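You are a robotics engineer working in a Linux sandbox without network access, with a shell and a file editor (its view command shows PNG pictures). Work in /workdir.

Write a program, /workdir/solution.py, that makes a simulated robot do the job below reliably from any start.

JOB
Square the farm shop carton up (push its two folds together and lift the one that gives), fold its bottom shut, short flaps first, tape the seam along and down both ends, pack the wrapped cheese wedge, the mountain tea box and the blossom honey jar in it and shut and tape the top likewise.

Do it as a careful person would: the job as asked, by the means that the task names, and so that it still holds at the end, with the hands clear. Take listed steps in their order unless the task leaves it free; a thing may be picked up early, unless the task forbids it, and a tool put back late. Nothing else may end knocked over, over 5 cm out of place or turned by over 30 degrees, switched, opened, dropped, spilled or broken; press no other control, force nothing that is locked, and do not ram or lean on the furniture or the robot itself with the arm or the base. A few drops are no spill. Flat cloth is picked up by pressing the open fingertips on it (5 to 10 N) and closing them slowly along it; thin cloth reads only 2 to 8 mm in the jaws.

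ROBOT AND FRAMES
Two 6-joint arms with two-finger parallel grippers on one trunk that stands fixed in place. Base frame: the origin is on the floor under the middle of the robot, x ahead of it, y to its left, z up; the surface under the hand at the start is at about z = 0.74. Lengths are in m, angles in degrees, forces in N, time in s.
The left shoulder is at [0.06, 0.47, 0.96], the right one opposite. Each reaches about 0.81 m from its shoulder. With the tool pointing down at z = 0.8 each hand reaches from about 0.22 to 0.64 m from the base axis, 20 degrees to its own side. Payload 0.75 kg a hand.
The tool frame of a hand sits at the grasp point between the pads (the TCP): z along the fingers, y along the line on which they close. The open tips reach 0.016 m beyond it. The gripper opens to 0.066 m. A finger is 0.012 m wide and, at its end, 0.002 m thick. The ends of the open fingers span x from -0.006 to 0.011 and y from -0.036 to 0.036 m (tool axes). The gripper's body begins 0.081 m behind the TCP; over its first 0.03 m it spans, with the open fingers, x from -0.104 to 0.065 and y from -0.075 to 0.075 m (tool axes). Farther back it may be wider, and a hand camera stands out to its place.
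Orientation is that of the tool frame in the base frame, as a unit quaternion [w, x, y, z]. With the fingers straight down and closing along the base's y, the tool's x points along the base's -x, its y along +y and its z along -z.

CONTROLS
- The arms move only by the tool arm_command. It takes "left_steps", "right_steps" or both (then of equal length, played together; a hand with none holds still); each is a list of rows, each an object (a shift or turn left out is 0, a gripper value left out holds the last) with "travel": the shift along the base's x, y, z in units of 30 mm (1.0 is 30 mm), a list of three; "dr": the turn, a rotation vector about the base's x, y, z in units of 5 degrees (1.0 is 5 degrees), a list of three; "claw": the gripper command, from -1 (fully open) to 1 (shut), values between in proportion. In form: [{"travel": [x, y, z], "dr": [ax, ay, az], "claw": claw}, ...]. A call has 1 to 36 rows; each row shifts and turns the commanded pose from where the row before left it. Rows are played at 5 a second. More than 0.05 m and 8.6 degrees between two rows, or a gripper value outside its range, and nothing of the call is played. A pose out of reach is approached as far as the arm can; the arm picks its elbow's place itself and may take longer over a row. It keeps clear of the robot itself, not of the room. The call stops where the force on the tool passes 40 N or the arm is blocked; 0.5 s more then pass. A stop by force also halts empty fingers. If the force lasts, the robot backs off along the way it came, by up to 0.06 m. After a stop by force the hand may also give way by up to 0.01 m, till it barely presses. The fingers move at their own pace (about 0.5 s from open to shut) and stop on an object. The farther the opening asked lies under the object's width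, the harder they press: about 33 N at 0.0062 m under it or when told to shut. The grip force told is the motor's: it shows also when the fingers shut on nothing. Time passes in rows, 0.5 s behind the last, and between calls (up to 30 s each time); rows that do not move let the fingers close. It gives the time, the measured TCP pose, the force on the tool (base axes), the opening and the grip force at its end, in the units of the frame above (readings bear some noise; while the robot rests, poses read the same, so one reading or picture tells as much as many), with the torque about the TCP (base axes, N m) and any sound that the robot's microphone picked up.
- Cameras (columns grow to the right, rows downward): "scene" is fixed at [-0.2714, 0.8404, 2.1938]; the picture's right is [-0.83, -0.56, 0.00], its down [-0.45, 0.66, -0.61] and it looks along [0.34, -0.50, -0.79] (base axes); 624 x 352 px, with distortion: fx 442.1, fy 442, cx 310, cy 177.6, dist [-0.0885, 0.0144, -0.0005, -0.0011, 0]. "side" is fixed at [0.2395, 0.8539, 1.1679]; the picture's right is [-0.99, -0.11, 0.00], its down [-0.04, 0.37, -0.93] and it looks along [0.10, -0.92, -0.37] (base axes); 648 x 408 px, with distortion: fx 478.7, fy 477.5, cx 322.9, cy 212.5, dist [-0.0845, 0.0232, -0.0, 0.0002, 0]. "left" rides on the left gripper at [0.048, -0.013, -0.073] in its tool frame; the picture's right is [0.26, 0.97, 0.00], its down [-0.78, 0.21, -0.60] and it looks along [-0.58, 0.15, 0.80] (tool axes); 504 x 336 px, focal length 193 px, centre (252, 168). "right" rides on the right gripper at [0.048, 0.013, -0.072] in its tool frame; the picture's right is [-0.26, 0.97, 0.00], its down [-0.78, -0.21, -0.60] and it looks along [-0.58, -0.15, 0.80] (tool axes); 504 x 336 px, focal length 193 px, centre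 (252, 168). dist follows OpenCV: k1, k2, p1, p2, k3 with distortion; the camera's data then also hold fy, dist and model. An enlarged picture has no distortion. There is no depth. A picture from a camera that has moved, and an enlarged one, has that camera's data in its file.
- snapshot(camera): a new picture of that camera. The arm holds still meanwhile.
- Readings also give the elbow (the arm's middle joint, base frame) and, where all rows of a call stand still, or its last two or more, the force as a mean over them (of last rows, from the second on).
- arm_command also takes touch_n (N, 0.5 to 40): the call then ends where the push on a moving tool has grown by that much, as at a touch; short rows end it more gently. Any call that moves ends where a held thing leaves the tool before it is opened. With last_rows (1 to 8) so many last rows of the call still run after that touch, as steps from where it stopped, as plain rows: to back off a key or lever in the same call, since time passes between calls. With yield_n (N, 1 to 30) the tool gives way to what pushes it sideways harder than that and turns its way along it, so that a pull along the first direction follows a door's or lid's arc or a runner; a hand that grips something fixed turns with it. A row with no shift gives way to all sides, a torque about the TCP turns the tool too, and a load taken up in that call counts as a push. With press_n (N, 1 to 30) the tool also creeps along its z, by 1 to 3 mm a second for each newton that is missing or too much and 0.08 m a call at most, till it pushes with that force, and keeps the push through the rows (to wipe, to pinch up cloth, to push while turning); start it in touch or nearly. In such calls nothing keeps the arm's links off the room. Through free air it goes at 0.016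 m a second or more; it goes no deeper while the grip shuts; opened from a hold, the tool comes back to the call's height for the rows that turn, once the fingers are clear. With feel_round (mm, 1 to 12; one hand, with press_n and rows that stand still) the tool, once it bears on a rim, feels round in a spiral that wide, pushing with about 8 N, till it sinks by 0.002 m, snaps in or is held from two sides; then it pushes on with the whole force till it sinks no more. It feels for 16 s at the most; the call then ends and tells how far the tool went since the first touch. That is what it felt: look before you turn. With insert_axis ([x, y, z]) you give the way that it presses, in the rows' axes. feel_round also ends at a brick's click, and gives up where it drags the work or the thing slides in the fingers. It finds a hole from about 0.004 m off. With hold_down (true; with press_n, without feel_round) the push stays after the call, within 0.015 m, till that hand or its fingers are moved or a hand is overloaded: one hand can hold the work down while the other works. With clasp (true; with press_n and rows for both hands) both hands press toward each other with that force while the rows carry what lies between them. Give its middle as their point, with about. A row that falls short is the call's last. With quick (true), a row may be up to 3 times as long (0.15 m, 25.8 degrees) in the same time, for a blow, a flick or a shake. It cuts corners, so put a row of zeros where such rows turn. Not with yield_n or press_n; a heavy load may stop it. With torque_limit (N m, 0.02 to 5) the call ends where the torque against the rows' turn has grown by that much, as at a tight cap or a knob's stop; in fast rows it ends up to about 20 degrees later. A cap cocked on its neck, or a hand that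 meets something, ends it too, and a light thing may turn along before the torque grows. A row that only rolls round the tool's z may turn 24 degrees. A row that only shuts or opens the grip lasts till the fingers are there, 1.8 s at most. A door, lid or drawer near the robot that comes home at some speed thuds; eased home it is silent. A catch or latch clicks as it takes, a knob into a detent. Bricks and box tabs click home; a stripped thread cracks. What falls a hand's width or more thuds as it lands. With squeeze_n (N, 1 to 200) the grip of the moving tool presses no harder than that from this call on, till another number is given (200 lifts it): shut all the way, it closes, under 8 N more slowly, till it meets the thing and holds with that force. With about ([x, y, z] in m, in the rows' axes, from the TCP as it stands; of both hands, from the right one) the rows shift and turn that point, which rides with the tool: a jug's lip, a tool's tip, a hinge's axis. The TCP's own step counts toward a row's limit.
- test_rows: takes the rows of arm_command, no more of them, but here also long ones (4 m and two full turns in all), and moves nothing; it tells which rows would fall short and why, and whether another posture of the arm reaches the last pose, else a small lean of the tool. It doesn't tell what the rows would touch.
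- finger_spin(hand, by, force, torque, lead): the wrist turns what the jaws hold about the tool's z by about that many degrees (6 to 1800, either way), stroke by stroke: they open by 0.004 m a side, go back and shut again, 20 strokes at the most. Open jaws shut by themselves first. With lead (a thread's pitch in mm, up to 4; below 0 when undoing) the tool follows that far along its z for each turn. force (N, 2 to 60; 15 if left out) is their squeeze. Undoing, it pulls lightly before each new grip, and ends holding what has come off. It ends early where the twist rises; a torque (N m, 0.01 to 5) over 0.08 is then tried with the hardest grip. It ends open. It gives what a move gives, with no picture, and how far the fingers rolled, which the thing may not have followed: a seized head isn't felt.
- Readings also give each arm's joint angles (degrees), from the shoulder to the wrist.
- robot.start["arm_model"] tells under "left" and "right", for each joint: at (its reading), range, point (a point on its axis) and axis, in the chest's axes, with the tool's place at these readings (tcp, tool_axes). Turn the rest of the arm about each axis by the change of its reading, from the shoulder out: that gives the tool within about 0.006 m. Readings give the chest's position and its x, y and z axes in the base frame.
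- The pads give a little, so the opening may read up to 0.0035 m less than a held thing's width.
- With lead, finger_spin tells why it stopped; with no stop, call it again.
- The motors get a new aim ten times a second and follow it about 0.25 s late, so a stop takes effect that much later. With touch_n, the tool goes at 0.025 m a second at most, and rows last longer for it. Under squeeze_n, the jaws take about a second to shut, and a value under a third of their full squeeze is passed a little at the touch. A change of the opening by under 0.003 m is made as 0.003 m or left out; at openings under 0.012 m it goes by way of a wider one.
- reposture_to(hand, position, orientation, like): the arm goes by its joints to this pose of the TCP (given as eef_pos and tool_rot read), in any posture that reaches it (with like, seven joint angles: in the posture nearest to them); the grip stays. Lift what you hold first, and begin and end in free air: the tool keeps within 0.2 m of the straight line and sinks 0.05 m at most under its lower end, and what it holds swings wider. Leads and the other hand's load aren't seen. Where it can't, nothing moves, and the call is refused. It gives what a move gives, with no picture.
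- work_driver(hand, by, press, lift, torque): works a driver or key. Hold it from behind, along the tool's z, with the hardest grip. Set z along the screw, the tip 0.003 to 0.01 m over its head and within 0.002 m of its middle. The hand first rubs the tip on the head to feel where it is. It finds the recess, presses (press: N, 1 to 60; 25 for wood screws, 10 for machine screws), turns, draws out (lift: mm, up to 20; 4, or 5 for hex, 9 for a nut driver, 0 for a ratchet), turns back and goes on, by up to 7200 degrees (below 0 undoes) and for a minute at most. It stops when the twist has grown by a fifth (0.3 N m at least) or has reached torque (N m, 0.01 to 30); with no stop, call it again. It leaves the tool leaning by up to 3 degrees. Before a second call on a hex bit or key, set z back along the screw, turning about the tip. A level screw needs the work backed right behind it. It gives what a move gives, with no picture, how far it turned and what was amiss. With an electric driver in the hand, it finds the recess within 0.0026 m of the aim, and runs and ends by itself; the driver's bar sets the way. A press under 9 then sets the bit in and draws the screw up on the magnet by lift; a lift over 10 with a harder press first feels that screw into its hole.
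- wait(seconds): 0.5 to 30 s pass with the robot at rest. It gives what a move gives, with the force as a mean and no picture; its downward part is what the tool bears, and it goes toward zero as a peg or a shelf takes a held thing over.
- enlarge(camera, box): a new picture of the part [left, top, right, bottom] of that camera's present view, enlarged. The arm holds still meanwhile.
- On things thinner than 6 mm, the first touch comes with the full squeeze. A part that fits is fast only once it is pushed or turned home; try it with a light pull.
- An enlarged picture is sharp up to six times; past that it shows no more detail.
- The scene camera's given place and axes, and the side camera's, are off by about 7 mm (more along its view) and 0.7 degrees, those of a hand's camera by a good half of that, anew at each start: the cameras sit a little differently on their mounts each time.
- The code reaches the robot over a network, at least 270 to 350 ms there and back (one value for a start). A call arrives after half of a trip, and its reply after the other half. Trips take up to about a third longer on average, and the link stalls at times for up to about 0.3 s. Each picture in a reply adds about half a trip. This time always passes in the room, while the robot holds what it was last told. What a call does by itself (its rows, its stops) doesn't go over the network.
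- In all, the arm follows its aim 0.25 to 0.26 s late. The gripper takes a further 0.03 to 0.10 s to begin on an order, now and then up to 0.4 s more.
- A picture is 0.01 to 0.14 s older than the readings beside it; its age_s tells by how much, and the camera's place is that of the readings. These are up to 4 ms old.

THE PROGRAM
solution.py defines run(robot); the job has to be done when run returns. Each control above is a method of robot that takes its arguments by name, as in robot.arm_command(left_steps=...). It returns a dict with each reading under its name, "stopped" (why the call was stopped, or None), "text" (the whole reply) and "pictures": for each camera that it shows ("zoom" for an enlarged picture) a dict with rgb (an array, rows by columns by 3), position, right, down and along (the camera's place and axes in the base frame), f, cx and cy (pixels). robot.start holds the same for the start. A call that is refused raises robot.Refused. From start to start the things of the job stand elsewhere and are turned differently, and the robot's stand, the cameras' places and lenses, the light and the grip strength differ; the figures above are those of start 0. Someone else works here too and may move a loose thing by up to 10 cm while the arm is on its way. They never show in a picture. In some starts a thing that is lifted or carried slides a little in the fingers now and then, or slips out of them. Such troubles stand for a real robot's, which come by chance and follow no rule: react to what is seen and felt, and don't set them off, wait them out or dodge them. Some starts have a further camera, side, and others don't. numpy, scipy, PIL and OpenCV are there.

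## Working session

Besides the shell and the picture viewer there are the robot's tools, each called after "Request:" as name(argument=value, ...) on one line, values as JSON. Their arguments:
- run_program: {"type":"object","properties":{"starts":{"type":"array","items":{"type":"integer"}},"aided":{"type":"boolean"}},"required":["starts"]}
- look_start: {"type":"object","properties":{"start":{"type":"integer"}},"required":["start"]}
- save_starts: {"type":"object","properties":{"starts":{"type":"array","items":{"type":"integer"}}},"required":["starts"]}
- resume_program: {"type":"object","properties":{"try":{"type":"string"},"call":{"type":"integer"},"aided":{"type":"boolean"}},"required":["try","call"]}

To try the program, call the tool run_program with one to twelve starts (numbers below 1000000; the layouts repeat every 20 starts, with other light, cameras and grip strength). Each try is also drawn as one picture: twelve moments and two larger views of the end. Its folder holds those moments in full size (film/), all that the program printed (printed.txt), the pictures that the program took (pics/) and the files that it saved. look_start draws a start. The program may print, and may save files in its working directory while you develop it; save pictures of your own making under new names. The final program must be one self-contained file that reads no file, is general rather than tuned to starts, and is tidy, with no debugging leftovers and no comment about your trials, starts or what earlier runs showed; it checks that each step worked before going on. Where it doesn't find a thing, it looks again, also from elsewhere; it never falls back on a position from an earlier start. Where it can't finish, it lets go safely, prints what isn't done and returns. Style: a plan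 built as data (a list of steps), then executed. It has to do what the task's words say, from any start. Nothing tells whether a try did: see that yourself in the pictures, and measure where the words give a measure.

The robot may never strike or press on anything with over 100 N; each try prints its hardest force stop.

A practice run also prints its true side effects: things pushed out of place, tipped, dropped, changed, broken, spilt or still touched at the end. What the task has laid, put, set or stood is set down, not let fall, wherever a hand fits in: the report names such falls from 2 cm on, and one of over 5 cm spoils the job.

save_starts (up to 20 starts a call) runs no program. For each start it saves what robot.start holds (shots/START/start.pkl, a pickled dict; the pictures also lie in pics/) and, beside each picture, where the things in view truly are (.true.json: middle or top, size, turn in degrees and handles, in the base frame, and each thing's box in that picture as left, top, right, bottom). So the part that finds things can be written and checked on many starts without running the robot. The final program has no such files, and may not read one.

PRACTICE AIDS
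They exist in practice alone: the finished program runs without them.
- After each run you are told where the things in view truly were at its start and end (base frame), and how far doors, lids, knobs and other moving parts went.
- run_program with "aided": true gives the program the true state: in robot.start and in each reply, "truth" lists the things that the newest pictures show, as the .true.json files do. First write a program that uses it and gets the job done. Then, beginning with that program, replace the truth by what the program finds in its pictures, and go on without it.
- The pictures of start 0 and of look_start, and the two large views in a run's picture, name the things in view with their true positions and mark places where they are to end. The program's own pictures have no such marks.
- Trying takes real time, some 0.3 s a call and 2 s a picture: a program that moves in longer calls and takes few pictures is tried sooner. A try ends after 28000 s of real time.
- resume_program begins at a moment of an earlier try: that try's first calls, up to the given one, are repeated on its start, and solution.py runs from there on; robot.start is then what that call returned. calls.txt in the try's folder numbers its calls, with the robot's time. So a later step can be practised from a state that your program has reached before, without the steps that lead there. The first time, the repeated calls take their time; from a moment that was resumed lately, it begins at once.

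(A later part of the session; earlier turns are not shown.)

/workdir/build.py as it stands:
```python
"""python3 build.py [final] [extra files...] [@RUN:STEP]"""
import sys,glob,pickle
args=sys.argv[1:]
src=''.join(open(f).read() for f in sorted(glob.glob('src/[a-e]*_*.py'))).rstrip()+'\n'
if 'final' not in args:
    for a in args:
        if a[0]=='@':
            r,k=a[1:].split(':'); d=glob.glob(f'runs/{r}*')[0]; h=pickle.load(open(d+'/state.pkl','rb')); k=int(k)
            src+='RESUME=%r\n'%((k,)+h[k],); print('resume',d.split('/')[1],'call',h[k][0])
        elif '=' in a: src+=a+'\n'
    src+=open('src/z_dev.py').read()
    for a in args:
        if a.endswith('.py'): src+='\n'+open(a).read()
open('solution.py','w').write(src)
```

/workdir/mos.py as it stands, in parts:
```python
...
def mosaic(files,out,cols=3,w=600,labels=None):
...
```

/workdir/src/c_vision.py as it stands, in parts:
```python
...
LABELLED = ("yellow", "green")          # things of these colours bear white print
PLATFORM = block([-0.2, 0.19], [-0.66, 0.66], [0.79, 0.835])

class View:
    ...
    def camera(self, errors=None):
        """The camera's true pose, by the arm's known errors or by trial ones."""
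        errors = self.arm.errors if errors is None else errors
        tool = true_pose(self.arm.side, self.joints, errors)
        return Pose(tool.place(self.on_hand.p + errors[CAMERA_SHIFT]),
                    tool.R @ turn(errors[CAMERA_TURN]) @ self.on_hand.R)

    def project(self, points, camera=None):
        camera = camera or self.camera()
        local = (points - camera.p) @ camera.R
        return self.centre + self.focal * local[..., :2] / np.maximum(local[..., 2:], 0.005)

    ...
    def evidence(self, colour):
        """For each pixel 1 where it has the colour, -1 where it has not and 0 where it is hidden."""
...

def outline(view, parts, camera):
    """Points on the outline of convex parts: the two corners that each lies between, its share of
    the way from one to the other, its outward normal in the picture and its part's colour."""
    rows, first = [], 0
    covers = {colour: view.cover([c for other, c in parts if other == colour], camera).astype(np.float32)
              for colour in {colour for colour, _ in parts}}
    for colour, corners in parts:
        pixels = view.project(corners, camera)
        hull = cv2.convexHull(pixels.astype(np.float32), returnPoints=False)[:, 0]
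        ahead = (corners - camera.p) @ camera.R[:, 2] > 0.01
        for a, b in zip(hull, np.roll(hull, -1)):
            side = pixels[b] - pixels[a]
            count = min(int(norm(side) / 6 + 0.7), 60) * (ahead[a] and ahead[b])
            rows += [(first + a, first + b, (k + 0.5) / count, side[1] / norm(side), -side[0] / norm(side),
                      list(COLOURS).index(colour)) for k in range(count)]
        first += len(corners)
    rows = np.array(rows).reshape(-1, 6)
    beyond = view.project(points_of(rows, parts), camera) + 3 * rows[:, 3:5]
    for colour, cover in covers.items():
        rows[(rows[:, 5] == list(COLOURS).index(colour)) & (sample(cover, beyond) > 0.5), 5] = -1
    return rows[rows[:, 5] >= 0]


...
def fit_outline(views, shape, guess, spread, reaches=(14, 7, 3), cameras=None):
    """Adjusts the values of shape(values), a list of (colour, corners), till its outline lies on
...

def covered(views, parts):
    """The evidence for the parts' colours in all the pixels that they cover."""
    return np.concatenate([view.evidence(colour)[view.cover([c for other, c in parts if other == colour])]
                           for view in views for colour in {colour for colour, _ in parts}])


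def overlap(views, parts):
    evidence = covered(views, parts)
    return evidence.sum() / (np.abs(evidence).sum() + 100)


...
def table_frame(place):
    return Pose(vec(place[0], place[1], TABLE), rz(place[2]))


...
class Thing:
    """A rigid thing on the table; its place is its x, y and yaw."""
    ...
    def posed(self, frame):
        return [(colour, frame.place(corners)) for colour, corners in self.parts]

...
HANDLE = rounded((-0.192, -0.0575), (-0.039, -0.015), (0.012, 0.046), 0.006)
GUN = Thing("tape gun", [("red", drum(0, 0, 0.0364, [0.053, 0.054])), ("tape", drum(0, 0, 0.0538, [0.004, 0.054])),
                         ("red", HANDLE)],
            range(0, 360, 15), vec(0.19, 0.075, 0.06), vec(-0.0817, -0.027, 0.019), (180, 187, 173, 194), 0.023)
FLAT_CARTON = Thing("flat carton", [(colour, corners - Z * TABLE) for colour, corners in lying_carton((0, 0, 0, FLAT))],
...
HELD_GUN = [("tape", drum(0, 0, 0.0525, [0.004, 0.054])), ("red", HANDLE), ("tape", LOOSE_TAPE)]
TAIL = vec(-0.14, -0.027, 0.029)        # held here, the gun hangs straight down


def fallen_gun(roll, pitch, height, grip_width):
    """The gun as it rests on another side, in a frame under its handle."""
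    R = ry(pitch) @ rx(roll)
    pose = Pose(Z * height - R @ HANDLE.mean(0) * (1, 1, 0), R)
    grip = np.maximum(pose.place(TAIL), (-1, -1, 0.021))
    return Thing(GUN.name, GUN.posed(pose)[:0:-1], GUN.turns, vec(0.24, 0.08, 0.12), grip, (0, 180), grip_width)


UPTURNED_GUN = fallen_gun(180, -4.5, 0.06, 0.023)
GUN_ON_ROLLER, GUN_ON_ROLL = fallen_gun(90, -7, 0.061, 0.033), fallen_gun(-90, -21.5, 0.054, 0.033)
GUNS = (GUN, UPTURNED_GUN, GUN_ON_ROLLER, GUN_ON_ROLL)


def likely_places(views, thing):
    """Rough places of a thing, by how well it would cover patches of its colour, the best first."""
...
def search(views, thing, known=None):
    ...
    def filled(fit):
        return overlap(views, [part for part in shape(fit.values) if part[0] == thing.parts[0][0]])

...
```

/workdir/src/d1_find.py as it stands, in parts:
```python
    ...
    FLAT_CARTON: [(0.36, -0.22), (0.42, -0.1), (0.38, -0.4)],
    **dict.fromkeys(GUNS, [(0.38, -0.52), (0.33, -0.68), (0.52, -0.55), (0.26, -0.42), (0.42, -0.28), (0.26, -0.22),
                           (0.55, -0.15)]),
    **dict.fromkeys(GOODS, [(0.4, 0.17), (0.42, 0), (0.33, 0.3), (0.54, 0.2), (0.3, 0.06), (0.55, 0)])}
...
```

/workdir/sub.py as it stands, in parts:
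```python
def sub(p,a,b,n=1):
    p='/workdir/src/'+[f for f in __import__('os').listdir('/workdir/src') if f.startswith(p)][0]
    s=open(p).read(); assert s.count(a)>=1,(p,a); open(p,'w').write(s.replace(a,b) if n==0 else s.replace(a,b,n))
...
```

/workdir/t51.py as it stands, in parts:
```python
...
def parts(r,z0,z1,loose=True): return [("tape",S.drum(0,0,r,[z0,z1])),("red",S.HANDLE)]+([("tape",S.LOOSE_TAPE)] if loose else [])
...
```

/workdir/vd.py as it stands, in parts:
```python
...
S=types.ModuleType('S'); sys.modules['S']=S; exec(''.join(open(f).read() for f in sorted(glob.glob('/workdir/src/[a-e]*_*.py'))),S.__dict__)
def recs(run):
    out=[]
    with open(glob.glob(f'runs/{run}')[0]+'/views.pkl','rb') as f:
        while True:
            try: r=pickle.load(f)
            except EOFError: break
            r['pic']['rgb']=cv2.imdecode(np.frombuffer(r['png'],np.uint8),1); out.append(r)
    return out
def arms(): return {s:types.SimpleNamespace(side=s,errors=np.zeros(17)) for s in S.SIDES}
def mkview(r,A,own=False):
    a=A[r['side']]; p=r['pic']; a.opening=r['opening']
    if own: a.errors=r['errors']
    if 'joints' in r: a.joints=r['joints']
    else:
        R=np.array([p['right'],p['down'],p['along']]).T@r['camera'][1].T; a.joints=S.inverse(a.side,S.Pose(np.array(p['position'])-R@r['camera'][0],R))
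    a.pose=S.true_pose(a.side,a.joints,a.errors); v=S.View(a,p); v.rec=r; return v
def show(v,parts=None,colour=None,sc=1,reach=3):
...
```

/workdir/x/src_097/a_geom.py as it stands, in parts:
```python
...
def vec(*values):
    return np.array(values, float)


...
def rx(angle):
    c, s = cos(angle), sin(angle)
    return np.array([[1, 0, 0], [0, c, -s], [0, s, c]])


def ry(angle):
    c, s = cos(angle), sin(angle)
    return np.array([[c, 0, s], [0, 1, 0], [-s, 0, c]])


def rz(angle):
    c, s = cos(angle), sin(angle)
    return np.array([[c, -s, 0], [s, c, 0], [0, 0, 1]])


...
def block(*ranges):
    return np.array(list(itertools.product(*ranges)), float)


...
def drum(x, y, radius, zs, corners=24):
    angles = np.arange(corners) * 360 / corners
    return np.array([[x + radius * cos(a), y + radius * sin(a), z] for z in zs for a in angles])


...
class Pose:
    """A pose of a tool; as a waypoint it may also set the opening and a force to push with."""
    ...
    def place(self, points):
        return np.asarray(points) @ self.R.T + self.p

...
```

```bash
cd /workdir; cut -c1-200 runs/099_start24/log.txt | tail -60; cat runs/099_start24/printed.txt | head
```

```text
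 c357 r [ 0.273 -0.457  1.077] e [-0.3 -1.   1.6] [-0.  -0.4  0.1] F [5 0 3] w 0.066 q [ 16 -30 116 -14  93  16]
   search c358 tape gun [ 0.453 -0.659  0.492] true ([0.412, -0.668, 0.769], 1.0, 0)
 c359 r [ 0.412 -0.554  1.037] e [ 1.1 -0.  -0.2] [ 0.  -0.1  0.2] F [-8  1 -3] w 0.066 q [ -2   1  95 -22  87   3]
   search c360 tape gun [ 0.452 -0.658  0.522] true ([0.412, -0.668, 0.769], 1.0, 0)
 c361 r [ 0.368 -0.686  0.883] e [-1.9 -0.7 -1.3] [-0.6  0.1 -0.2] F [ 2 -1  4] w 0.066 q [-35  12 110  -1  59 145]
   search c362 tape gun [ 0.45  -0.656  0.489] true ([0.412, -0.668, 0.769], 1.0, 0)
 c363 r [ 0.367 -0.684  0.82 ] e [-1.9  0.   1.1] [-0.1  0.2 -0.4] F [ 2 -2  3] w 0.066 q [-35  19 114  -1  48 145]
   search c364 tape gun [ 0.45  -0.655  1.348] true ([0.412, -0.668, 0.769], 1.0, 0)
 c365 r [ 0.367 -0.682  0.788] e [-1.7  1.9 -0.7] [0.  0.1 0.2] F [-2  2  1] w 0.066 q [-35  24 115  -1  43 144]
 c366 r [ 0.368 -0.682  0.758] e [-1.6  1.6 -0.8] [0.1 0.3 0.3] F [-1  0  4] w 0.066 q [-35  28 115  -1  38 144]
 c368 r [ 0.444 -0.681  0.91 ] e [-0.1  0.6 -3.8] [0.1 0.9 0.3] F [-11   6  -5] w 0.0198 q [-29  21  90  -1  70 150]
 c370 r [ 0.445 -0.682  0.938] e [ 0.9  0.4 -8.4] [0.2 0.9 0.2] F [  1  -1 -11] M [-0.2  0.   0. ] w 0.0195 q [-29  19  87  -1  75 150]
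 c371 r [ 0.412 -0.539  0.95 ] e [ 2.3  0.7 -0.1] [-0.1 -0.4 -0.1] F [-8  1 -5] M [-0.2 -0.5 -0. ] w 0.0195 q [-11   3 107   0  70  49]
   w 0.0198
   GUN c375 dropped ([0.326, -0.673, 0.767], 126.0, 176, [[0.366, -0.759, 0.761]])
 c381 r [ 0.415 -0.538  1.062] e [2.9 0.6 3. ] [ 0.2 -0.6  0.1] F [ 1 -1 -5] w 0.0657 q [-11   0  90   0  90  48]
 c381 l [0.302 0.42  1.171] e [1.6 0.  0.7] [-0.3  0.2  0.2] F [-6  1 -6] w 0.066 q [-11 -17  86   0 111   3]
 c382 r [ 0.303 -0.421  1.064] e [ 2.8 -0.6  3.9] [0.9 0.2 0. ] F [8 2 2] w 0.0657 q [ 10 -21 111   0  91   0]
 c382 l [0.301 0.421 1.061] e [0.9 0.6 0.7] [-0.3  0.1  0.3] F [ 7 -1  4] w 0.066 q [-11 -21 111   0  90   3]
 c383 r [ 0.332 -0.189  1.158] e [1.5 0.4 2.4] [0.4 0.9 0.4] F [-7 -5 -7] w 0.0657 q [ 40  -1  74  12  95 -19]
 c383 l [0.331 0.127 1.154] e [-0.  -2.  -1.1] [ 0.1  0.5 -0.5] F [-7  8 -8] w 0.066 q [-47   8  63 -10  94  17]
   TRUE c385 [0.361 0.004 0.866] hd -18.2 Zz -1.00 th 92 bbf=90 fbf=90 lbf=96 rbf=93
   carton [  0.36    0.005 -17.891  87.807  84.86   82.6    83.791  78.727] support [0.87]
 c386 r [ 0.275 -0.455  1.078] e [1.9 1.1 2.2] [ 0.3 -1.2 -0. ] F [3 2 3] w 0.0657 q [ 16 -30 116 -14  92  17]
   search c387 tape gun None true ([0.321, -0.68, 0.767], 125.0, 176)
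   search c387 tape gun None true ([0.321, -0.68, 0.767], 125.0, 176)
   search c387 tape gun None true ([0.321, -0.68, 0.767], 125.0, 176)
   search c387 tape gun None true ([0.321, -0.68, 0.767], 125.0, 176)
 c388 r [ 0.281 -0.561  1.075] e [ 1.5 -0.6  1.4] [0.4 0.  0.1] F [-6  0 -5] w 0.0657 q [ -5 -24 113 -22  93  -3]
   search c389 tape gun None true ([0.321, -0.681, 0.767], 124.0, 176)
   search c389 tape gun None true ([0.321, -0.681, 0.767], 124.0, 176)
   search c389 tape gun None true ([0.321, -0.681, 0.767], 124.0, 176)
   search c389 tape gun None true ([0.321, -0.681, 0.767], 124.0, 176)
 c390 r [ 0.414 -0.487  1.075] e [ 0.6 -0.4 -1.3] [-0.1  0.1  0.1] F [-8 -2 -3] w 0.0657 q [  4  -4  94 -13  87   6]
   search c391 tape gun None true ([0.32, -0.682, 0.767], 124.0, 176)
   search c391 tape gun None true ([0.32, -0.682, 0.767], 124.0, 176)
   search c391 tape gun None true ([0.32, -0.682, 0.767], 124.0, 176)
   search c391 tape gun None true ([0.32, -0.682, 0.767], 124.0, 176)
 c392 r [ 0.242 -0.457  1.098] e [-1.4  0.6  2.3] [ 0.2 -0.6 -0.4] F [5 1 3] w 0.0657 q [ -1 -28 110   4 107   0]
   search c393 tape gun None true ([0.317, -0.684, 0.767], 124.0, 175)
   search c393 tape gun None true ([0.317, -0.684, 0.767], 124.0, 175)
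   search c393 tape gun None true ([0.317, -0.684, 0.767], 124.0, 175)
   search c393 tape gun None true ([0.317, -0.684, 0.767], 124.0, 175)
 c394 r [ 0.316 -0.354  1.074] e [-0.2  0.8 -0.1] [ 0.   0.7 -0.1] F [-6 -3 -2] w 0.0657 q [ 23 -20 108   1  84  -7]
   search c395 tape gun None true []
   search c395 tape gun None true []
   search c395 tape gun None true []
   search c395 tape gun None true []
 c396 r [ 0.286 -0.384  1.057] e [-0.5 -1.  -0.8] [-0.1 -0.1 -0.5] F [1 1 3] w 0.0657 q [  1 -15 111  24 100  -2]
   search c397 tape gun None true ([0.315, -0.686, 0.768], 124.0, 174)
   search c397 tape gun None true ([0.315, -0.686, 0.768], 124.0, 174)
   search c397 tape gun None true ([0.315, -0.686, 0.768], 124.0, 174)
   search c397 tape gun None true ([0.315, -0.686, 0.768], 124.0, 174)
 c398 r [ 0.33  -0.29   1.067] e [-1.8  1.1 -0.5] [-0.1  0.3  0.7] F [6 4 4] w 0.0657 q [ 34 -23 115  -2  63   4]
   search c399 tape gun None true []
   search c399 tape gun None true []
   search c399 tape gun None true []
   search c399 tape gun None true []
FAILED c399 not found: the tape gun ['check_gun:1888', 'find:911']
   GUN c400 end None
calls 401
```

```bash
cd /workdir; cat vd.py; cat mos.py; ls runs/099_start24/ runs/099_start24/pics | head -40
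```

```text
import pickle,cv2,numpy as np,glob,types,time,sys
from mos import mosaic
np.set_printoptions(precision=3,suppress=True,linewidth=200)
S=types.ModuleType('S'); sys.modules['S']=S; exec(''.join(open(f).read() for f in sorted(glob.glob('/workdir/src/[a-e]*_*.py'))),S.__dict__)
def recs(run):
    out=[]
    with open(glob.glob(f'runs/{run}')[0]+'/views.pkl','rb') as f:
        while True:
            try: r=pickle.load(f)
            except EOFError: break
            r['pic']['rgb']=cv2.imdecode(np.frombuffer(r['png'],np.uint8),1); out.append(r)
    return out
def arms(): return {s:types.SimpleNamespace(side=s,errors=np.zeros(17)) for s in S.SIDES}
def mkview(r,A,own=False):
    a=A[r['side']]; p=r['pic']; a.opening=r['opening']
    if own: a.errors=r['errors']
    if 'joints' in r: a.joints=r['joints']
    else:
        R=np.array([p['right'],p['down'],p['along']]).T@r['camera'][1].T; a.joints=S.inverse(a.side,S.Pose(np.array(p['position'])-R@r['camera'][0],R))
    a.pose=S.true_pose(a.side,a.joints,a.errors); v=S.View(a,p); v.rec=r; return v
def show(v,parts=None,colour=None,sc=1,reach=3):
    im=v.rec['pic']['rgb'][:,:,::-1].copy()
    if colour:
        e=v.evidence(colour); im[e==0]=im[e==0]//2+(60,0,0); im[e>0]=im[e>0]//2+(0,110,0)
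    im=cv2.resize(im,None,fx=sc,fy=sc,interpolation=cv2.INTER_CUBIC)
    if parts is not None:
        for p in v.project(S.points_of(S.outline(v,parts,v.camera()),parts)): cv2.circle(im,tuple(np.int32(np.clip((p+.5)*sc-.5,-1e4,1e4)*4)),4,(255,0,255),-1,shift=2)
        for p in S.match_edges(v,parts,v.camera(),reach)[1]: cv2.circle(im,tuple(np.int32(((p+.5)*sc-.5)*4)),3,(0,255,255),-1,shift=2)
    return im
def truth(R):
    T={}
    for r in R: T.update(r['truth'])
    return T
import cv2,numpy as np,sys,glob
def mosaic(files,out,cols=3,w=600,labels=None):
    ims=[]
    for i,f in enumerate(files):
        im=cv2.imread(f) if isinstance(f,str) else f
        im=cv2.resize(im,(w,int(im.shape[0]*w/im.shape[1])),interpolation=cv2.INTER_AREA if w<im.shape[1] else cv2.INTER_CUBIC)
        lab=labels[i] if labels else (f.split('/')[-1][:-4] if isinstance(f,str) else str(i))
        cv2.putText(im,lab,(4,16),0,0.55,(255,255,255),3);cv2.putText(im,lab,(4,16),0,0.55,(0,0,200),1)
        ims.append(im)
    rows=[]
    for i in range(0,len(ims),cols):
        r=ims[i:i+cols];H=max(a.shape[0] for a in r)
        r=[cv2.copyMakeBorder(a,0,H-a.shape[0],0,0,0) for a in r]
        while len(r)<min(cols,len(ims)): r.append(np.zeros_like(r[0]))
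        rows.append(np.hstack(r))
    cv2.imwrite(out,np.vstack(rows))
if __name__=='__main__':
    mosaic(sys.argv[3:],'v/a.png',int(sys.argv[1]),int(sys.argv[2]))
runs/099_start24/:
calls.txt
film
film.png
log.txt
pics
printed.txt
solution.py
state.pkl
views.pkl
z377_gun.png
z401_gun.png

runs/099_start24/pics:
407_right.json
407_right.png
409_right.json
409_right.png
411_right.json
411_right.png
413_right.json
413_right.png
425_scene.json
425_scene.png
426_scene.json
426_scene.png
427_zoom.json
427_zoom.png
434_left.json
434_left.png
435_right.json
435_right.png
437_right.json
437_right.png
439_right.json
439_right.png
441_right.json
441_right.png
443_right.json
443_right.png
```

```bash
cd /workdir; cat > t60.py <<'E'
from vd import *
R=[r for r in recs(sys.argv[1]) if r['n'] in map(int,sys.argv[3:])]; A=arms(); ims=[]
kind=S.GUNS[int(sys.argv[2])]
for r in R:
    v=mkview(r,A,True); t=r['truth'].get('red tape gun'); print(r['n'],t and (t['centre'],t['yaw'],t['tilt'],t['handles']))
    L=S.likely_places([v],kind); print(' likely',np.array(L).round(2).tolist())
    def shape(values): return kind.posed(S.table_frame(values)+S.Z*values[3])
    fits=[S.fit_outline([v],shape,np.r_[p,0],(.05,.05,30,.003),(20,10,5,3)) for p in L]
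    for f in fits: print('  ',f.values,round(f.support,2),f.matched,f.in_sight,round(S.overlap([v],[p for p in shape(f.values) if p[0]==kind.parts[0][0]]),2))
    f=max(fits,key=lambda f:f.support,default=None)
    ims.append(show(v,f and shape(f.values),sc=2))
mosaic(ims,'v/a.png',2,900)
E
python3 t60.py 099_start24 1 387 389 391 393
```

```text
387 ([0.321, -0.68, 0.767], 125.0, 176, [[0.36, -0.766, 0.761]])
 likely []
389 ([0.321, -0.681, 0.767], 124.0, 176, [[0.359, -0.768, 0.761]])
 likely []
391 ([0.32, -0.682, 0.767], 124.0, 176, [[0.358, -0.769, 0.761]])
 likely []
393 ([0.317, -0.684, 0.767], 124.0, 175, [[0.355, -0.771, 0.761]])
 likely []
```

View /workdir/v/a.png

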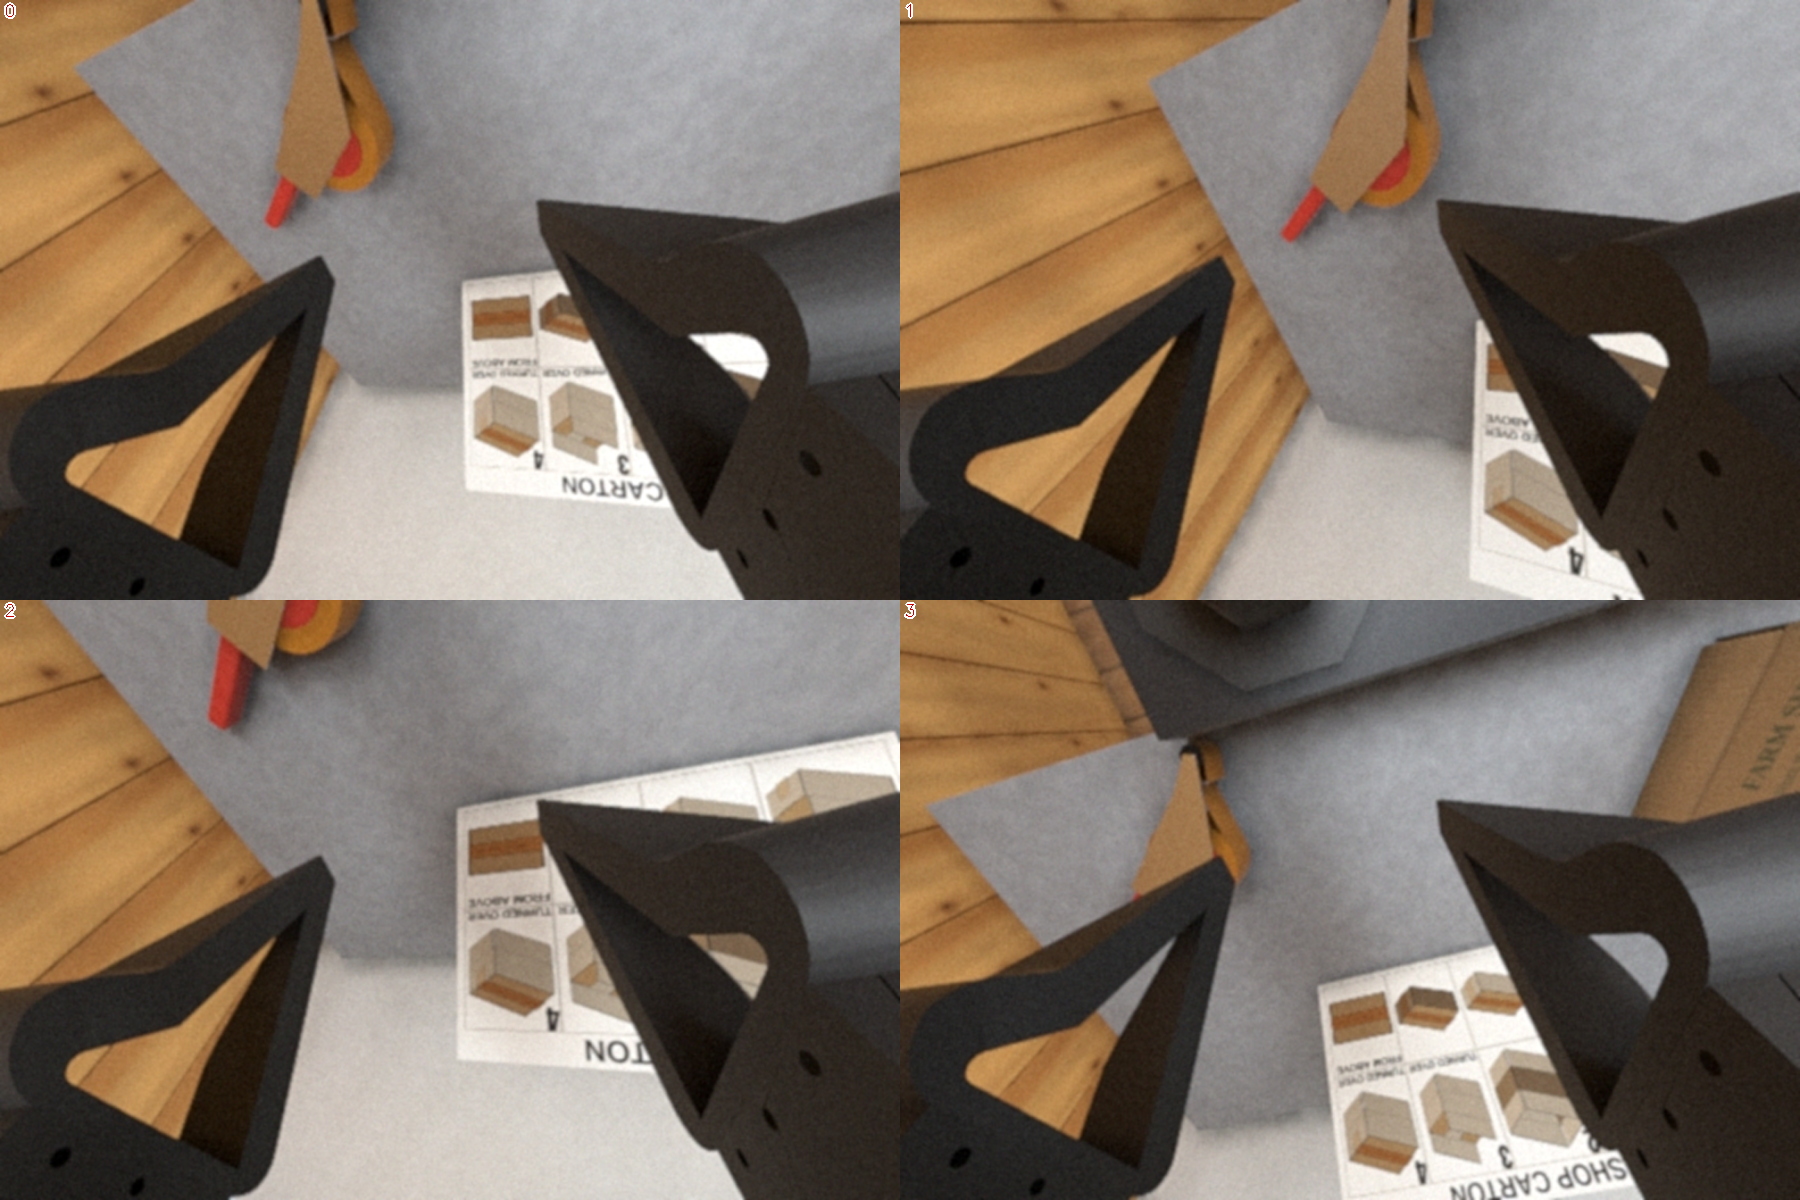

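```bash
cd /workdir; cat > t61.py <<'E'
from vd import *
R=[r for r in recs('099_start24') if r['n'] in (387,389,391,393)]; A=arms(); ims=[]
for r in R:
    v=mkview(r,A,True); t=r['truth'].get('red tape gun')
    F=S.Pose(np.array(t['handles'][0])*(1,1,0)+(0,0,.74+.058),S.rz(t['yaw'])@S.ry(3))
    xs=np.arange(-.12,.28,.0005); ys=np.arange(.1,-.1,-.0005); G=np.stack(np.meshgrid(xs,ys),-1)
    P=F.place(np.c_[G.reshape(-1,2),np.zeros(G.size//2)]); px=v.project(P).reshape(len(ys),len(xs),2).astype(np.float32)
    im=cv2.remap(r['pic']['rgb'][:,:,::-1].copy(),px[...,0],px[...,1],cv2.INTER_CUBIC)
    for x in np.arange(-.1,.28,.05):
        for y in np.arange(-.05,.06,.05): cv2.drawMarker(im,(int((x+.12)/.0005),int((.1-y)/.0005)),(255,0,0) if abs(x)+abs(y)>1e-6 else (0,255,255),cv2.MARKER_CROSS,8)
    ims.append(im)
    for nm,p in (('plate',(.12,0.0)),):
        q=v.project(F.place(np.r_[p,0])).astype(int); print(nm,v.hue[q[1],q[0]],v.saturation[q[1],q[0]],v.value[q[1],q[0]])
mosaic(ims,'v/a.png',2,800)
E
python3 t61.py
```

```text
plate 30.714188 0.5294185 153.5128
plate 31.003754 0.4543128 153.55177
plate 32.014893 0.77399236 25.0581
plate 31.60617 0.5129822 156.9623
```

View /workdir/v/a.png

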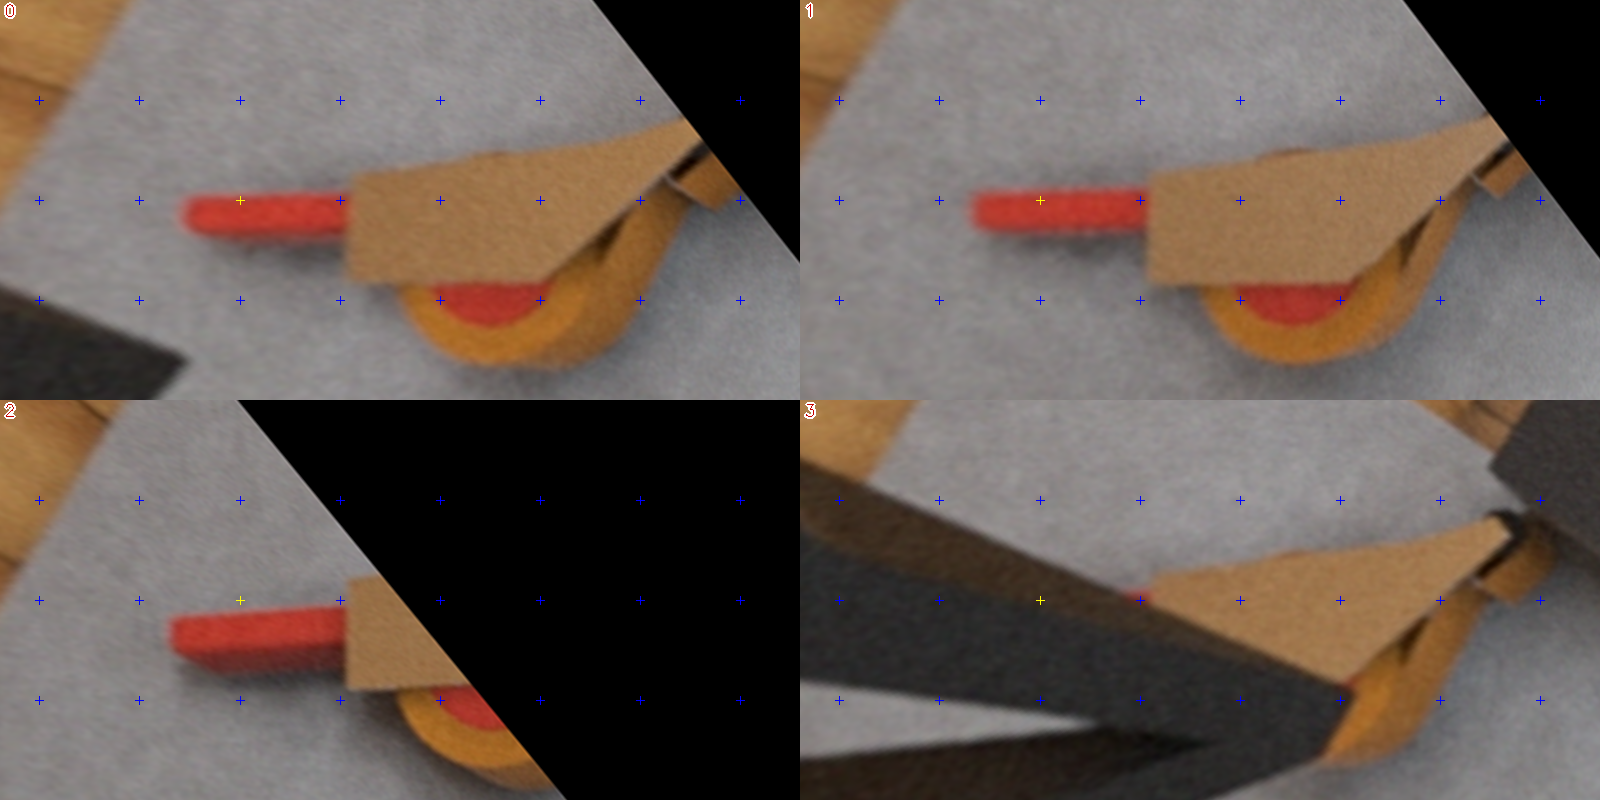

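```bash
cd /workdir; cat sub.py; grep -n "^def drum" -A8 src/a_geom.py; grep -n "^def rounded" -A8 src/a_geom.py
cat > x/e59.py <<'E'
from sub import *
block('c', 'def fallen_gun', 'GUNS = (', '''def fallen_gun(parts, roll, pitch, height, grip_width):
    """The gun as it rests on another side, in a frame under its handle."""
    R = ry(pitch) @ rx(roll)
    pose = Pose(Z * height - R @ HANDLE.mean(0) * (1, 1, 0), R)
    return Thing(GUN.name, [(colour, pose.place(corners)) for colour, corners in parts], GUN.turns,
                 vec(0.24, 0.08, 0.12), np.maximum(pose.place(TAIL), (-1, -1, 0.021)), (0, 180), grip_width)


PAST_SIDE_PLATE = [("red", np.minimum(HANDLE, (-0.07, 1, 1)))] + [
    (colour, corners[corners[:, 1] > 0.011]) for colour, corners in (("red", drum(0, 0, 0.0364, [0.003, 0.004])), ROLL)]
UPTURNED_GUN = fallen_gun(PAST_SIDE_PLATE, 180, -4.5, 0.06, 0.023)
GUN_ON_ROLLER = fallen_gun([("red", HANDLE), ROLL], 90, -7, 0.061, 0.033)
GUN_ON_ROLL = fallen_gun([("red", HANDLE), ROLL], -90, -21.5, 0.054, 0.033)
''')
sub('c', '''GUN = Thing("tape gun", [("red", drum(0, 0, 0.0364, [0.053, 0.054])), ("tape", drum(0, 0, 0.0538, [0.004, 0.054])),
                         ("red", HANDLE)],
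''', '''ROLL = "tape", drum(0, 0, 0.0538, [0.004, 0.054])
GUN = Thing("tape gun", [("red", drum(0, 0, 0.0364, [0.053, 0.054])), ROLL, ("red", HANDLE)],
''')
E
PYTHONPATH=. python3 x/e59.py; sed -n '/^def fallen_gun/,/^GUNS/p' src/c_vision.py | tail -4;  python3 t60.py 099_start24 1 387 389 391 393
```

```text
def sub(p,a,b,n=1):
    p='/workdir/src/'+[f for f in __import__('os').listdir('/workdir/src') if f.startswith(p)][0]
    s=open(p).read(); assert s.count(a)>=1,(p,a); open(p,'w').write(s.replace(a,b) if n==0 else s.replace(a,b,n))
def block(p,start,end,new):
    p='/workdir/src/'+[f for f in __import__('os').listdir('/workdir/src') if f.startswith(p)][0]
    s=open(p).read(); a=s.index(start); b=s.index(end,a+1) if end else len(s); open(p,'w').write(s[:a]+new+s[b:])
99:def drum(x, y, radius, zs, corners=24):
100-    angles = np.arange(corners) * 360 / corners
101-    return np.array([[x + radius * cos(a), y + radius * sin(a), z] for z in zs for a in angles])
102-
103-
104-@dataclass(frozen=True)
105-class Pose:
106-    """A pose of a tool; as a waypoint it may also set the opening and a force to push with."""
107-    p: np.ndarray
90:def rounded(xs, ys, zs, radius):
91-    """A block with rounded edges."""
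92-    ball = block((-1, 0, 1), (-1, 0, 1), (-1, 0, 1))
93-    ball = ball[ball.any(1)]
94-    cores = block(*((low + radius, high - radius) for low, high in (xs, ys, zs)))
95-    points = (cores[:, None] + radius * ball / np.linalg.norm(ball, axis=1, keepdims=True)).reshape(-1, 3)
96-    return points[ConvexHull(points).vertices]
97-
98-
UPTURNED_GUN = fallen_gun(PAST_SIDE_PLATE, 180, -4.5, 0.06, 0.023)
GUN_ON_ROLLER = fallen_gun([("red", HANDLE), ROLL], 90, -7, 0.061, 0.033)
GUN_ON_ROLL = fallen_gun([("red", HANDLE), ROLL], -90, -21.5, 0.054, 0.033)
GUNS = (GUN, UPTURNED_GUN, GUN_ON_ROLLER, GUN_ON_ROLL)
387 ([0.321, -0.68, 0.767], 125.0, 176, [[0.36, -0.766, 0.761]])
 likely []
389 ([0.321, -0.681, 0.767], 124.0, 176, [[0.359, -0.768, 0.761]])
 likely []
391 ([0.32, -0.682, 0.767], 124.0, 176, [[0.358, -0.769, 0.761]])
 likely [[0.37, -0.78, 120.0]]
   [  0.357  -0.762 124.24   -0.001] 0.56 [32] [52] 0.21
393 ([0.317, -0.684, 0.767], 124.0, 175, [[0.355, -0.771, 0.761]])
 likely []
```

View /workdir/v/a.png

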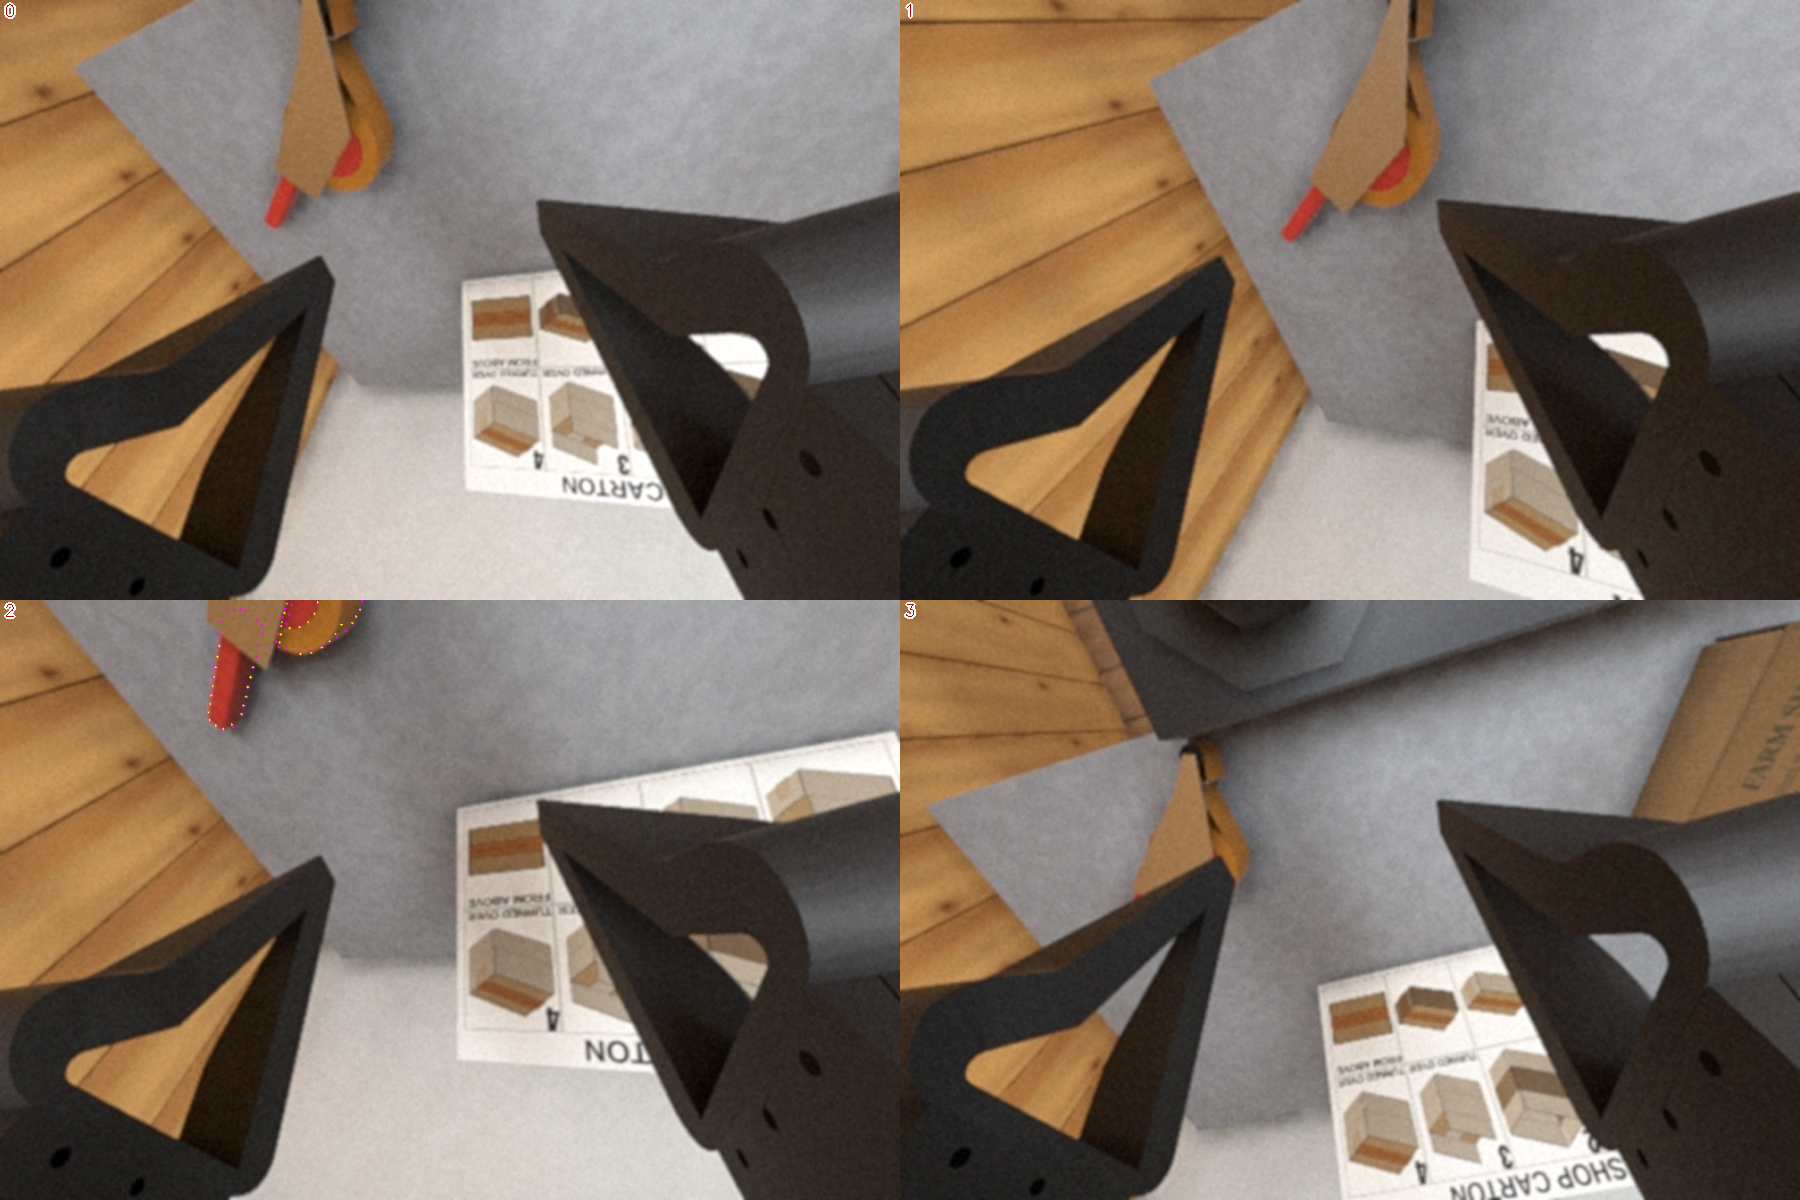

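```bash
cd /workdir; cat > x/e60.py <<'E'
from sub import *
block('c', 'def fallen_gun', 'GUNS = (', '''def fallen_gun(roll, pitch, height, grip_width):
    """The gun as it rests on another side, in a frame under its tail."""
    R = ry(pitch) @ rx(roll)
    pose = Pose(Z * height - R @ TAIL * (1, 1, 0), R)
    parts = [(colour, pose.place(corners)) for colour, corners in (("red", HANDLE), ROLL, (SCREEN, SIDE_PLATE))]
    return Thing(GUN.name, parts, GUN.turns, vec(0.25, 0.08, 0.12), Z * max(pose.place(TAIL)[2], 0.021), (0, 180),
                 grip_width)


UPTURNED_GUN = fallen_gun(180, -4.5, 0.06, 0.023)
GUN_ON_ROLLER, GUN_ON_ROLL = fallen_gun(90, -7, 0.061, 0.033), fallen_gun(-90, -21.5, 0.054, 0.033)
''')
sub('c', '''TAIL = vec(-0.14''', '''SIDE_PLATE = vec((-0.072, -0.042, 0), (-0.072, 0.012, 0), (0.026, 0.012, 0), (0.108, -0.065, 0), (0.101, -0.072, 0))
TAIL = vec(-0.14''')
sub('c', '''PLATFORM = block''', '''SCREEN = None                           # the colour of a part that only hides others
PLATFORM = block''')
sub('c', '''    covers = {colour: view.cover([c for other, c in parts if other == colour], camera).astype(np.float32)
              for colour in {colour for colour, _ in parts}}
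''', '''    covers = {colour: view.cover([c for other, c in parts if other in (colour, SCREEN)], camera).astype(np.float32)
              for colour in colours_of(parts)}
''')
sub('c', '''        ahead = (corners - camera.p) @ camera.R[:, 2] > 0.01
''', '''        ahead = ((corners - camera.p) @ camera.R[:, 2] > 0.01) & (colour is not SCREEN)
''')
sub('c', '''def outline(view''', '''def colours_of(parts):
    return {colour for colour, _ in parts} - {SCREEN}


def outline(view''')
block('c', 'def covered', 'def overlap', '''def covered(views, parts):
    """The evidence for the parts' colours in all the pixels that they cover."""
    def cover(view, colour):
        return view.cover([corners for other, corners in parts if other == colour])

    return np.concatenate([view.evidence(colour)[cover(view, colour) & ~cover(view, SCREEN)]
                           for view in views for colour in colours_of(parts)])


''')
sub('c', 'if part[0] == thing.parts[0][0]])', 'if part[0] in (thing.parts[0][0], SCREEN)])')
E
PYTHONPATH=. python3 x/e60.py; sed -i 's/if p\[0\]==kind.parts\[0\]\[0\]/if p[0] in (kind.parts[0][0],None)/' t60.py; python3 t60.py 099_start24 1 387 389 391 393;  python3 t60.py 098_start24 3 389 391 | cut -c1-150; python3 t60.py 098_start24 2 389 391 | cut -c1-150
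```

```text
387 ([0.321, -0.68, 0.767], 125.0, 176, [[0.36, -0.766, 0.761]])
 likely [[0.37, -0.78, 120.0]]
   [  0.364  -0.773 123.823   0.   ] 0.56 [22] [34] 0.39
389 ([0.321, -0.681, 0.767], 124.0, 176, [[0.359, -0.768, 0.761]])
 likely [[0.37, -0.78, 120.0]]
   [  0.364  -0.776 123.923  -0.   ] 0.6 [24] [35] 0.44
391 ([0.32, -0.682, 0.767], 124.0, 176, [[0.358, -0.769, 0.761]])
 likely [[0.37, -0.78, 120.0]]
   [  0.366  -0.775 124.266  -0.001] 0.76 [25] [28] 0.55
393 ([0.317, -0.684, 0.767], 124.0, 175, [[0.355, -0.771, 0.761]])
 likely []
389 ([0.399, -0.714, 0.789], 119.0, 90, [[0.445, -0.796, 0.772]])
 likely [[0.45, -0.79, 105.0], [0.45, -0.79, 120.0]]
   [  0.453  -0.802 119.124  -0.   ] 0.69 [27] [34] 0.31
   [  0.453  -0.802 119.456  -0.001] 0.7 [28] [35] 0.33
391 ([0.399, -0.714, 0.789], 119.0, 90, [[0.445, -0.796, 0.772]])
 likely [[0.44, -0.79, 120.0]]
   [  0.452  -0.803 118.769  -0.001] 0.62 [32] [47] 0.42
389 ([0.399, -0.714, 0.789], 119.0, 90, [[0.445, -0.796, 0.772]])
 likely [[0.45, -0.8, 120.0]]
   [  0.45   -0.795 119.793  -0.   ] 0.54 [26] [43] 0.01
391 ([0.399, -0.714, 0.789], 119.0, 90, [[0.445, -0.796, 0.772]])
 likely [[0.45, -0.8, 300.0]]
   [  0.462  -0.83  296.729   0.   ] 0.33 [17] [46] 0.04
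```

```bash
cd /workdir; python3 - <<'E'
from sub import *
sub('d1','''[(0.38, -0.52), (0.33, -0.68), (0.52, -0.55), (0.26, -0.42), (0.42, -0.28), (0.26, -0.22),
                           (0.55, -0.15)]''','''[(0.38, -0.52), (0.33, -0.68), (0.52, -0.55), (0.42, -0.78), (0.26, -0.42), (0.42, -0.28),
                           (0.26, -0.22), (0.55, -0.15)]''')
E
python3 build.py "POINTS=(120,240,0,.5,1)" x/p2.py @097_start24:13
```

```text
resume 097_start24 call 354
```

Request:
resume_program(try="097_start24", call=354, aided=true)

```text
start 24: the program ran to its end; ended at 1086 s after 74 calls; force stops 0; side effects: none; picture: runs/100_start24/film.png
truly, at the start (base frame, m): farm shop carton middle [0.299, -0.181, 0.742], turned -84.0 degrees; wrapped cheese wedge middle [0.395, 0.15, 0.76], turned 57.0 degrees; farm shop carton inside top [0.254, -0.186, 0.818], turned -84.0 degrees; mountain tea box middle [0.557, -0.071, 0.76], turned -159.0 degrees; blossom honey jar middle [0.281, 0.179, 0.771], turned -70.0 degrees; farm shop carton back wall middle [0.316, -0.33, 0.751], turned to 178.0 degrees (shut 90.0, open 0.0); farm shop carton back top flap middle [0.404, -0.32, 0.751], turned to 0.0 degrees (shut 90.0, open 0.0); farm shop carton left top flap middle [0.379, -0.137, 0.748], turned to 0.0 degrees (shut 90.0, open 0.0); farm shop carton front top flap middle [0.387, -0.171, 0.742], turned to 0.0 degrees (shut 90.0, open 0.0); farm shop carton back bottom flap middle [0.227, -0.34, 0.751], turned to 0.0 degrees (shut 90.0, open 0.0); farm shop carton left wall middle [0.295, -0.146, 0.748], turned to 2.0 degrees (shut 90.0, open 0.0); farm shop carton front bottom flap middle [0.21, -0.191, 0.742], turned to 0.0 degrees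 (shut 90.0, open 0.0); farm shop carton left bottom flap middle [0.21, -0.156, 0.748], turned to 0.0 degrees (shut 90.0, open 0.0); leaflet middle [0.664, -0.371, 0.873], turned -91.0 degrees
truly, at the end (base frame, m): farm shop carton middle [0.339, -0.07, 0.866], turned -18.0 degrees; wrapped cheese wedge middle [0.578, 0.259, 0.76], turned -1.0 degrees; farm shop carton inside top [0.363, 0.003, 0.911], turned -18.0 degrees; mountain tea box middle [0.577, 0.167, 0.76], turned 180.0 degrees; blossom honey jar middle [0.252, 0.22, 0.771], turned -71.0 degrees; farm shop carton back bottom flap middle [0.37, 0.041, 0.917], turned to 90.5 degrees (shut 90.0, open 0.0); farm shop carton left bottom flap middle [0.291, 0.028, 0.909], turned to 95.9 degrees (shut 90.0, open 0.0); farm shop carton front bottom flap middle [0.351, -0.034, 0.917], turned to 90.3 degrees (shut 90.0, open 0.0); farm shop carton back wall middle [0.382, 0.078, 0.866], turned to 88.2 degrees (shut 90.0, open 0.0); farm shop carton right bottom flap middle [0.43, -0.02, 0.911], turned to 92.7 degrees (shut 90.0, open 0.0); farm shop carton left wall middle [0.255, 0.039, 0.866], turned to 91.8 degrees (shut 90.0, open 0.0); farm shop carton right wall middle [0.467, -0.031, 0.866], turned to 91.8 degrees (shut 90.0, open 0.0); farm shop carton front top flap middle [0.339, -0.07, 0.778], turned to -0.9 degrees (shut 90.0, open 0.0); farm shop carton back top flap middle [0.382, 0.077, 0.778], turned to 1.4 degrees (shut 90.0, open 0.0); red tape gun middle [0.376, -0.588, 0.817], turned 131.0 degrees; farm shop carton left top flap middle [0.255, 0.039, 0.782], turned to -0.0 degrees (shut 90.0, open 0.0)
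truly, parts that move: farm shop carton back wall turns from 90 (shut) to 0 (open) degrees: 178 at the start, 88.2 to 178 on the way, 88.2 at the end; farm shop carton back top flap turns from 90 (shut) to 0 (open) degrees: 0 at the start, 0 to 1.4 on the way, 1.4 at the end; farm shop carton left top flap turns from 90 (shut) to 0 (open) degrees: 0 at the start, 0 to 0 on the way, -0 at the end; farm shop carton front top flap turns from 90 (shut) to 0 (open) degrees: 0 at the start, -0.9 to 0 on the way, -0.9 at the end; farm shop carton back bottom flap turns from 90 (shut) to 0 (open) degrees: 0 at the start, 0 to 90.5 on the way, 90.5 at the end; farm shop carton left wall turns from 90 (shut) to 0 (open) degrees: 2 at the start, 2 to 91.8 on the way, 91.8 at the end; farm shop carton front bottom flap turns from 90 (shut) to 0 (open) degrees: 0 at the start, 0 to 90.3 on the way, 90.3 at the end; farm shop carton left bottom flap turns from 90 (shut) to 0 (open) degrees: 0 at the start, 0 to 95.9 on the way, 95.9 at the end
calls 428
```

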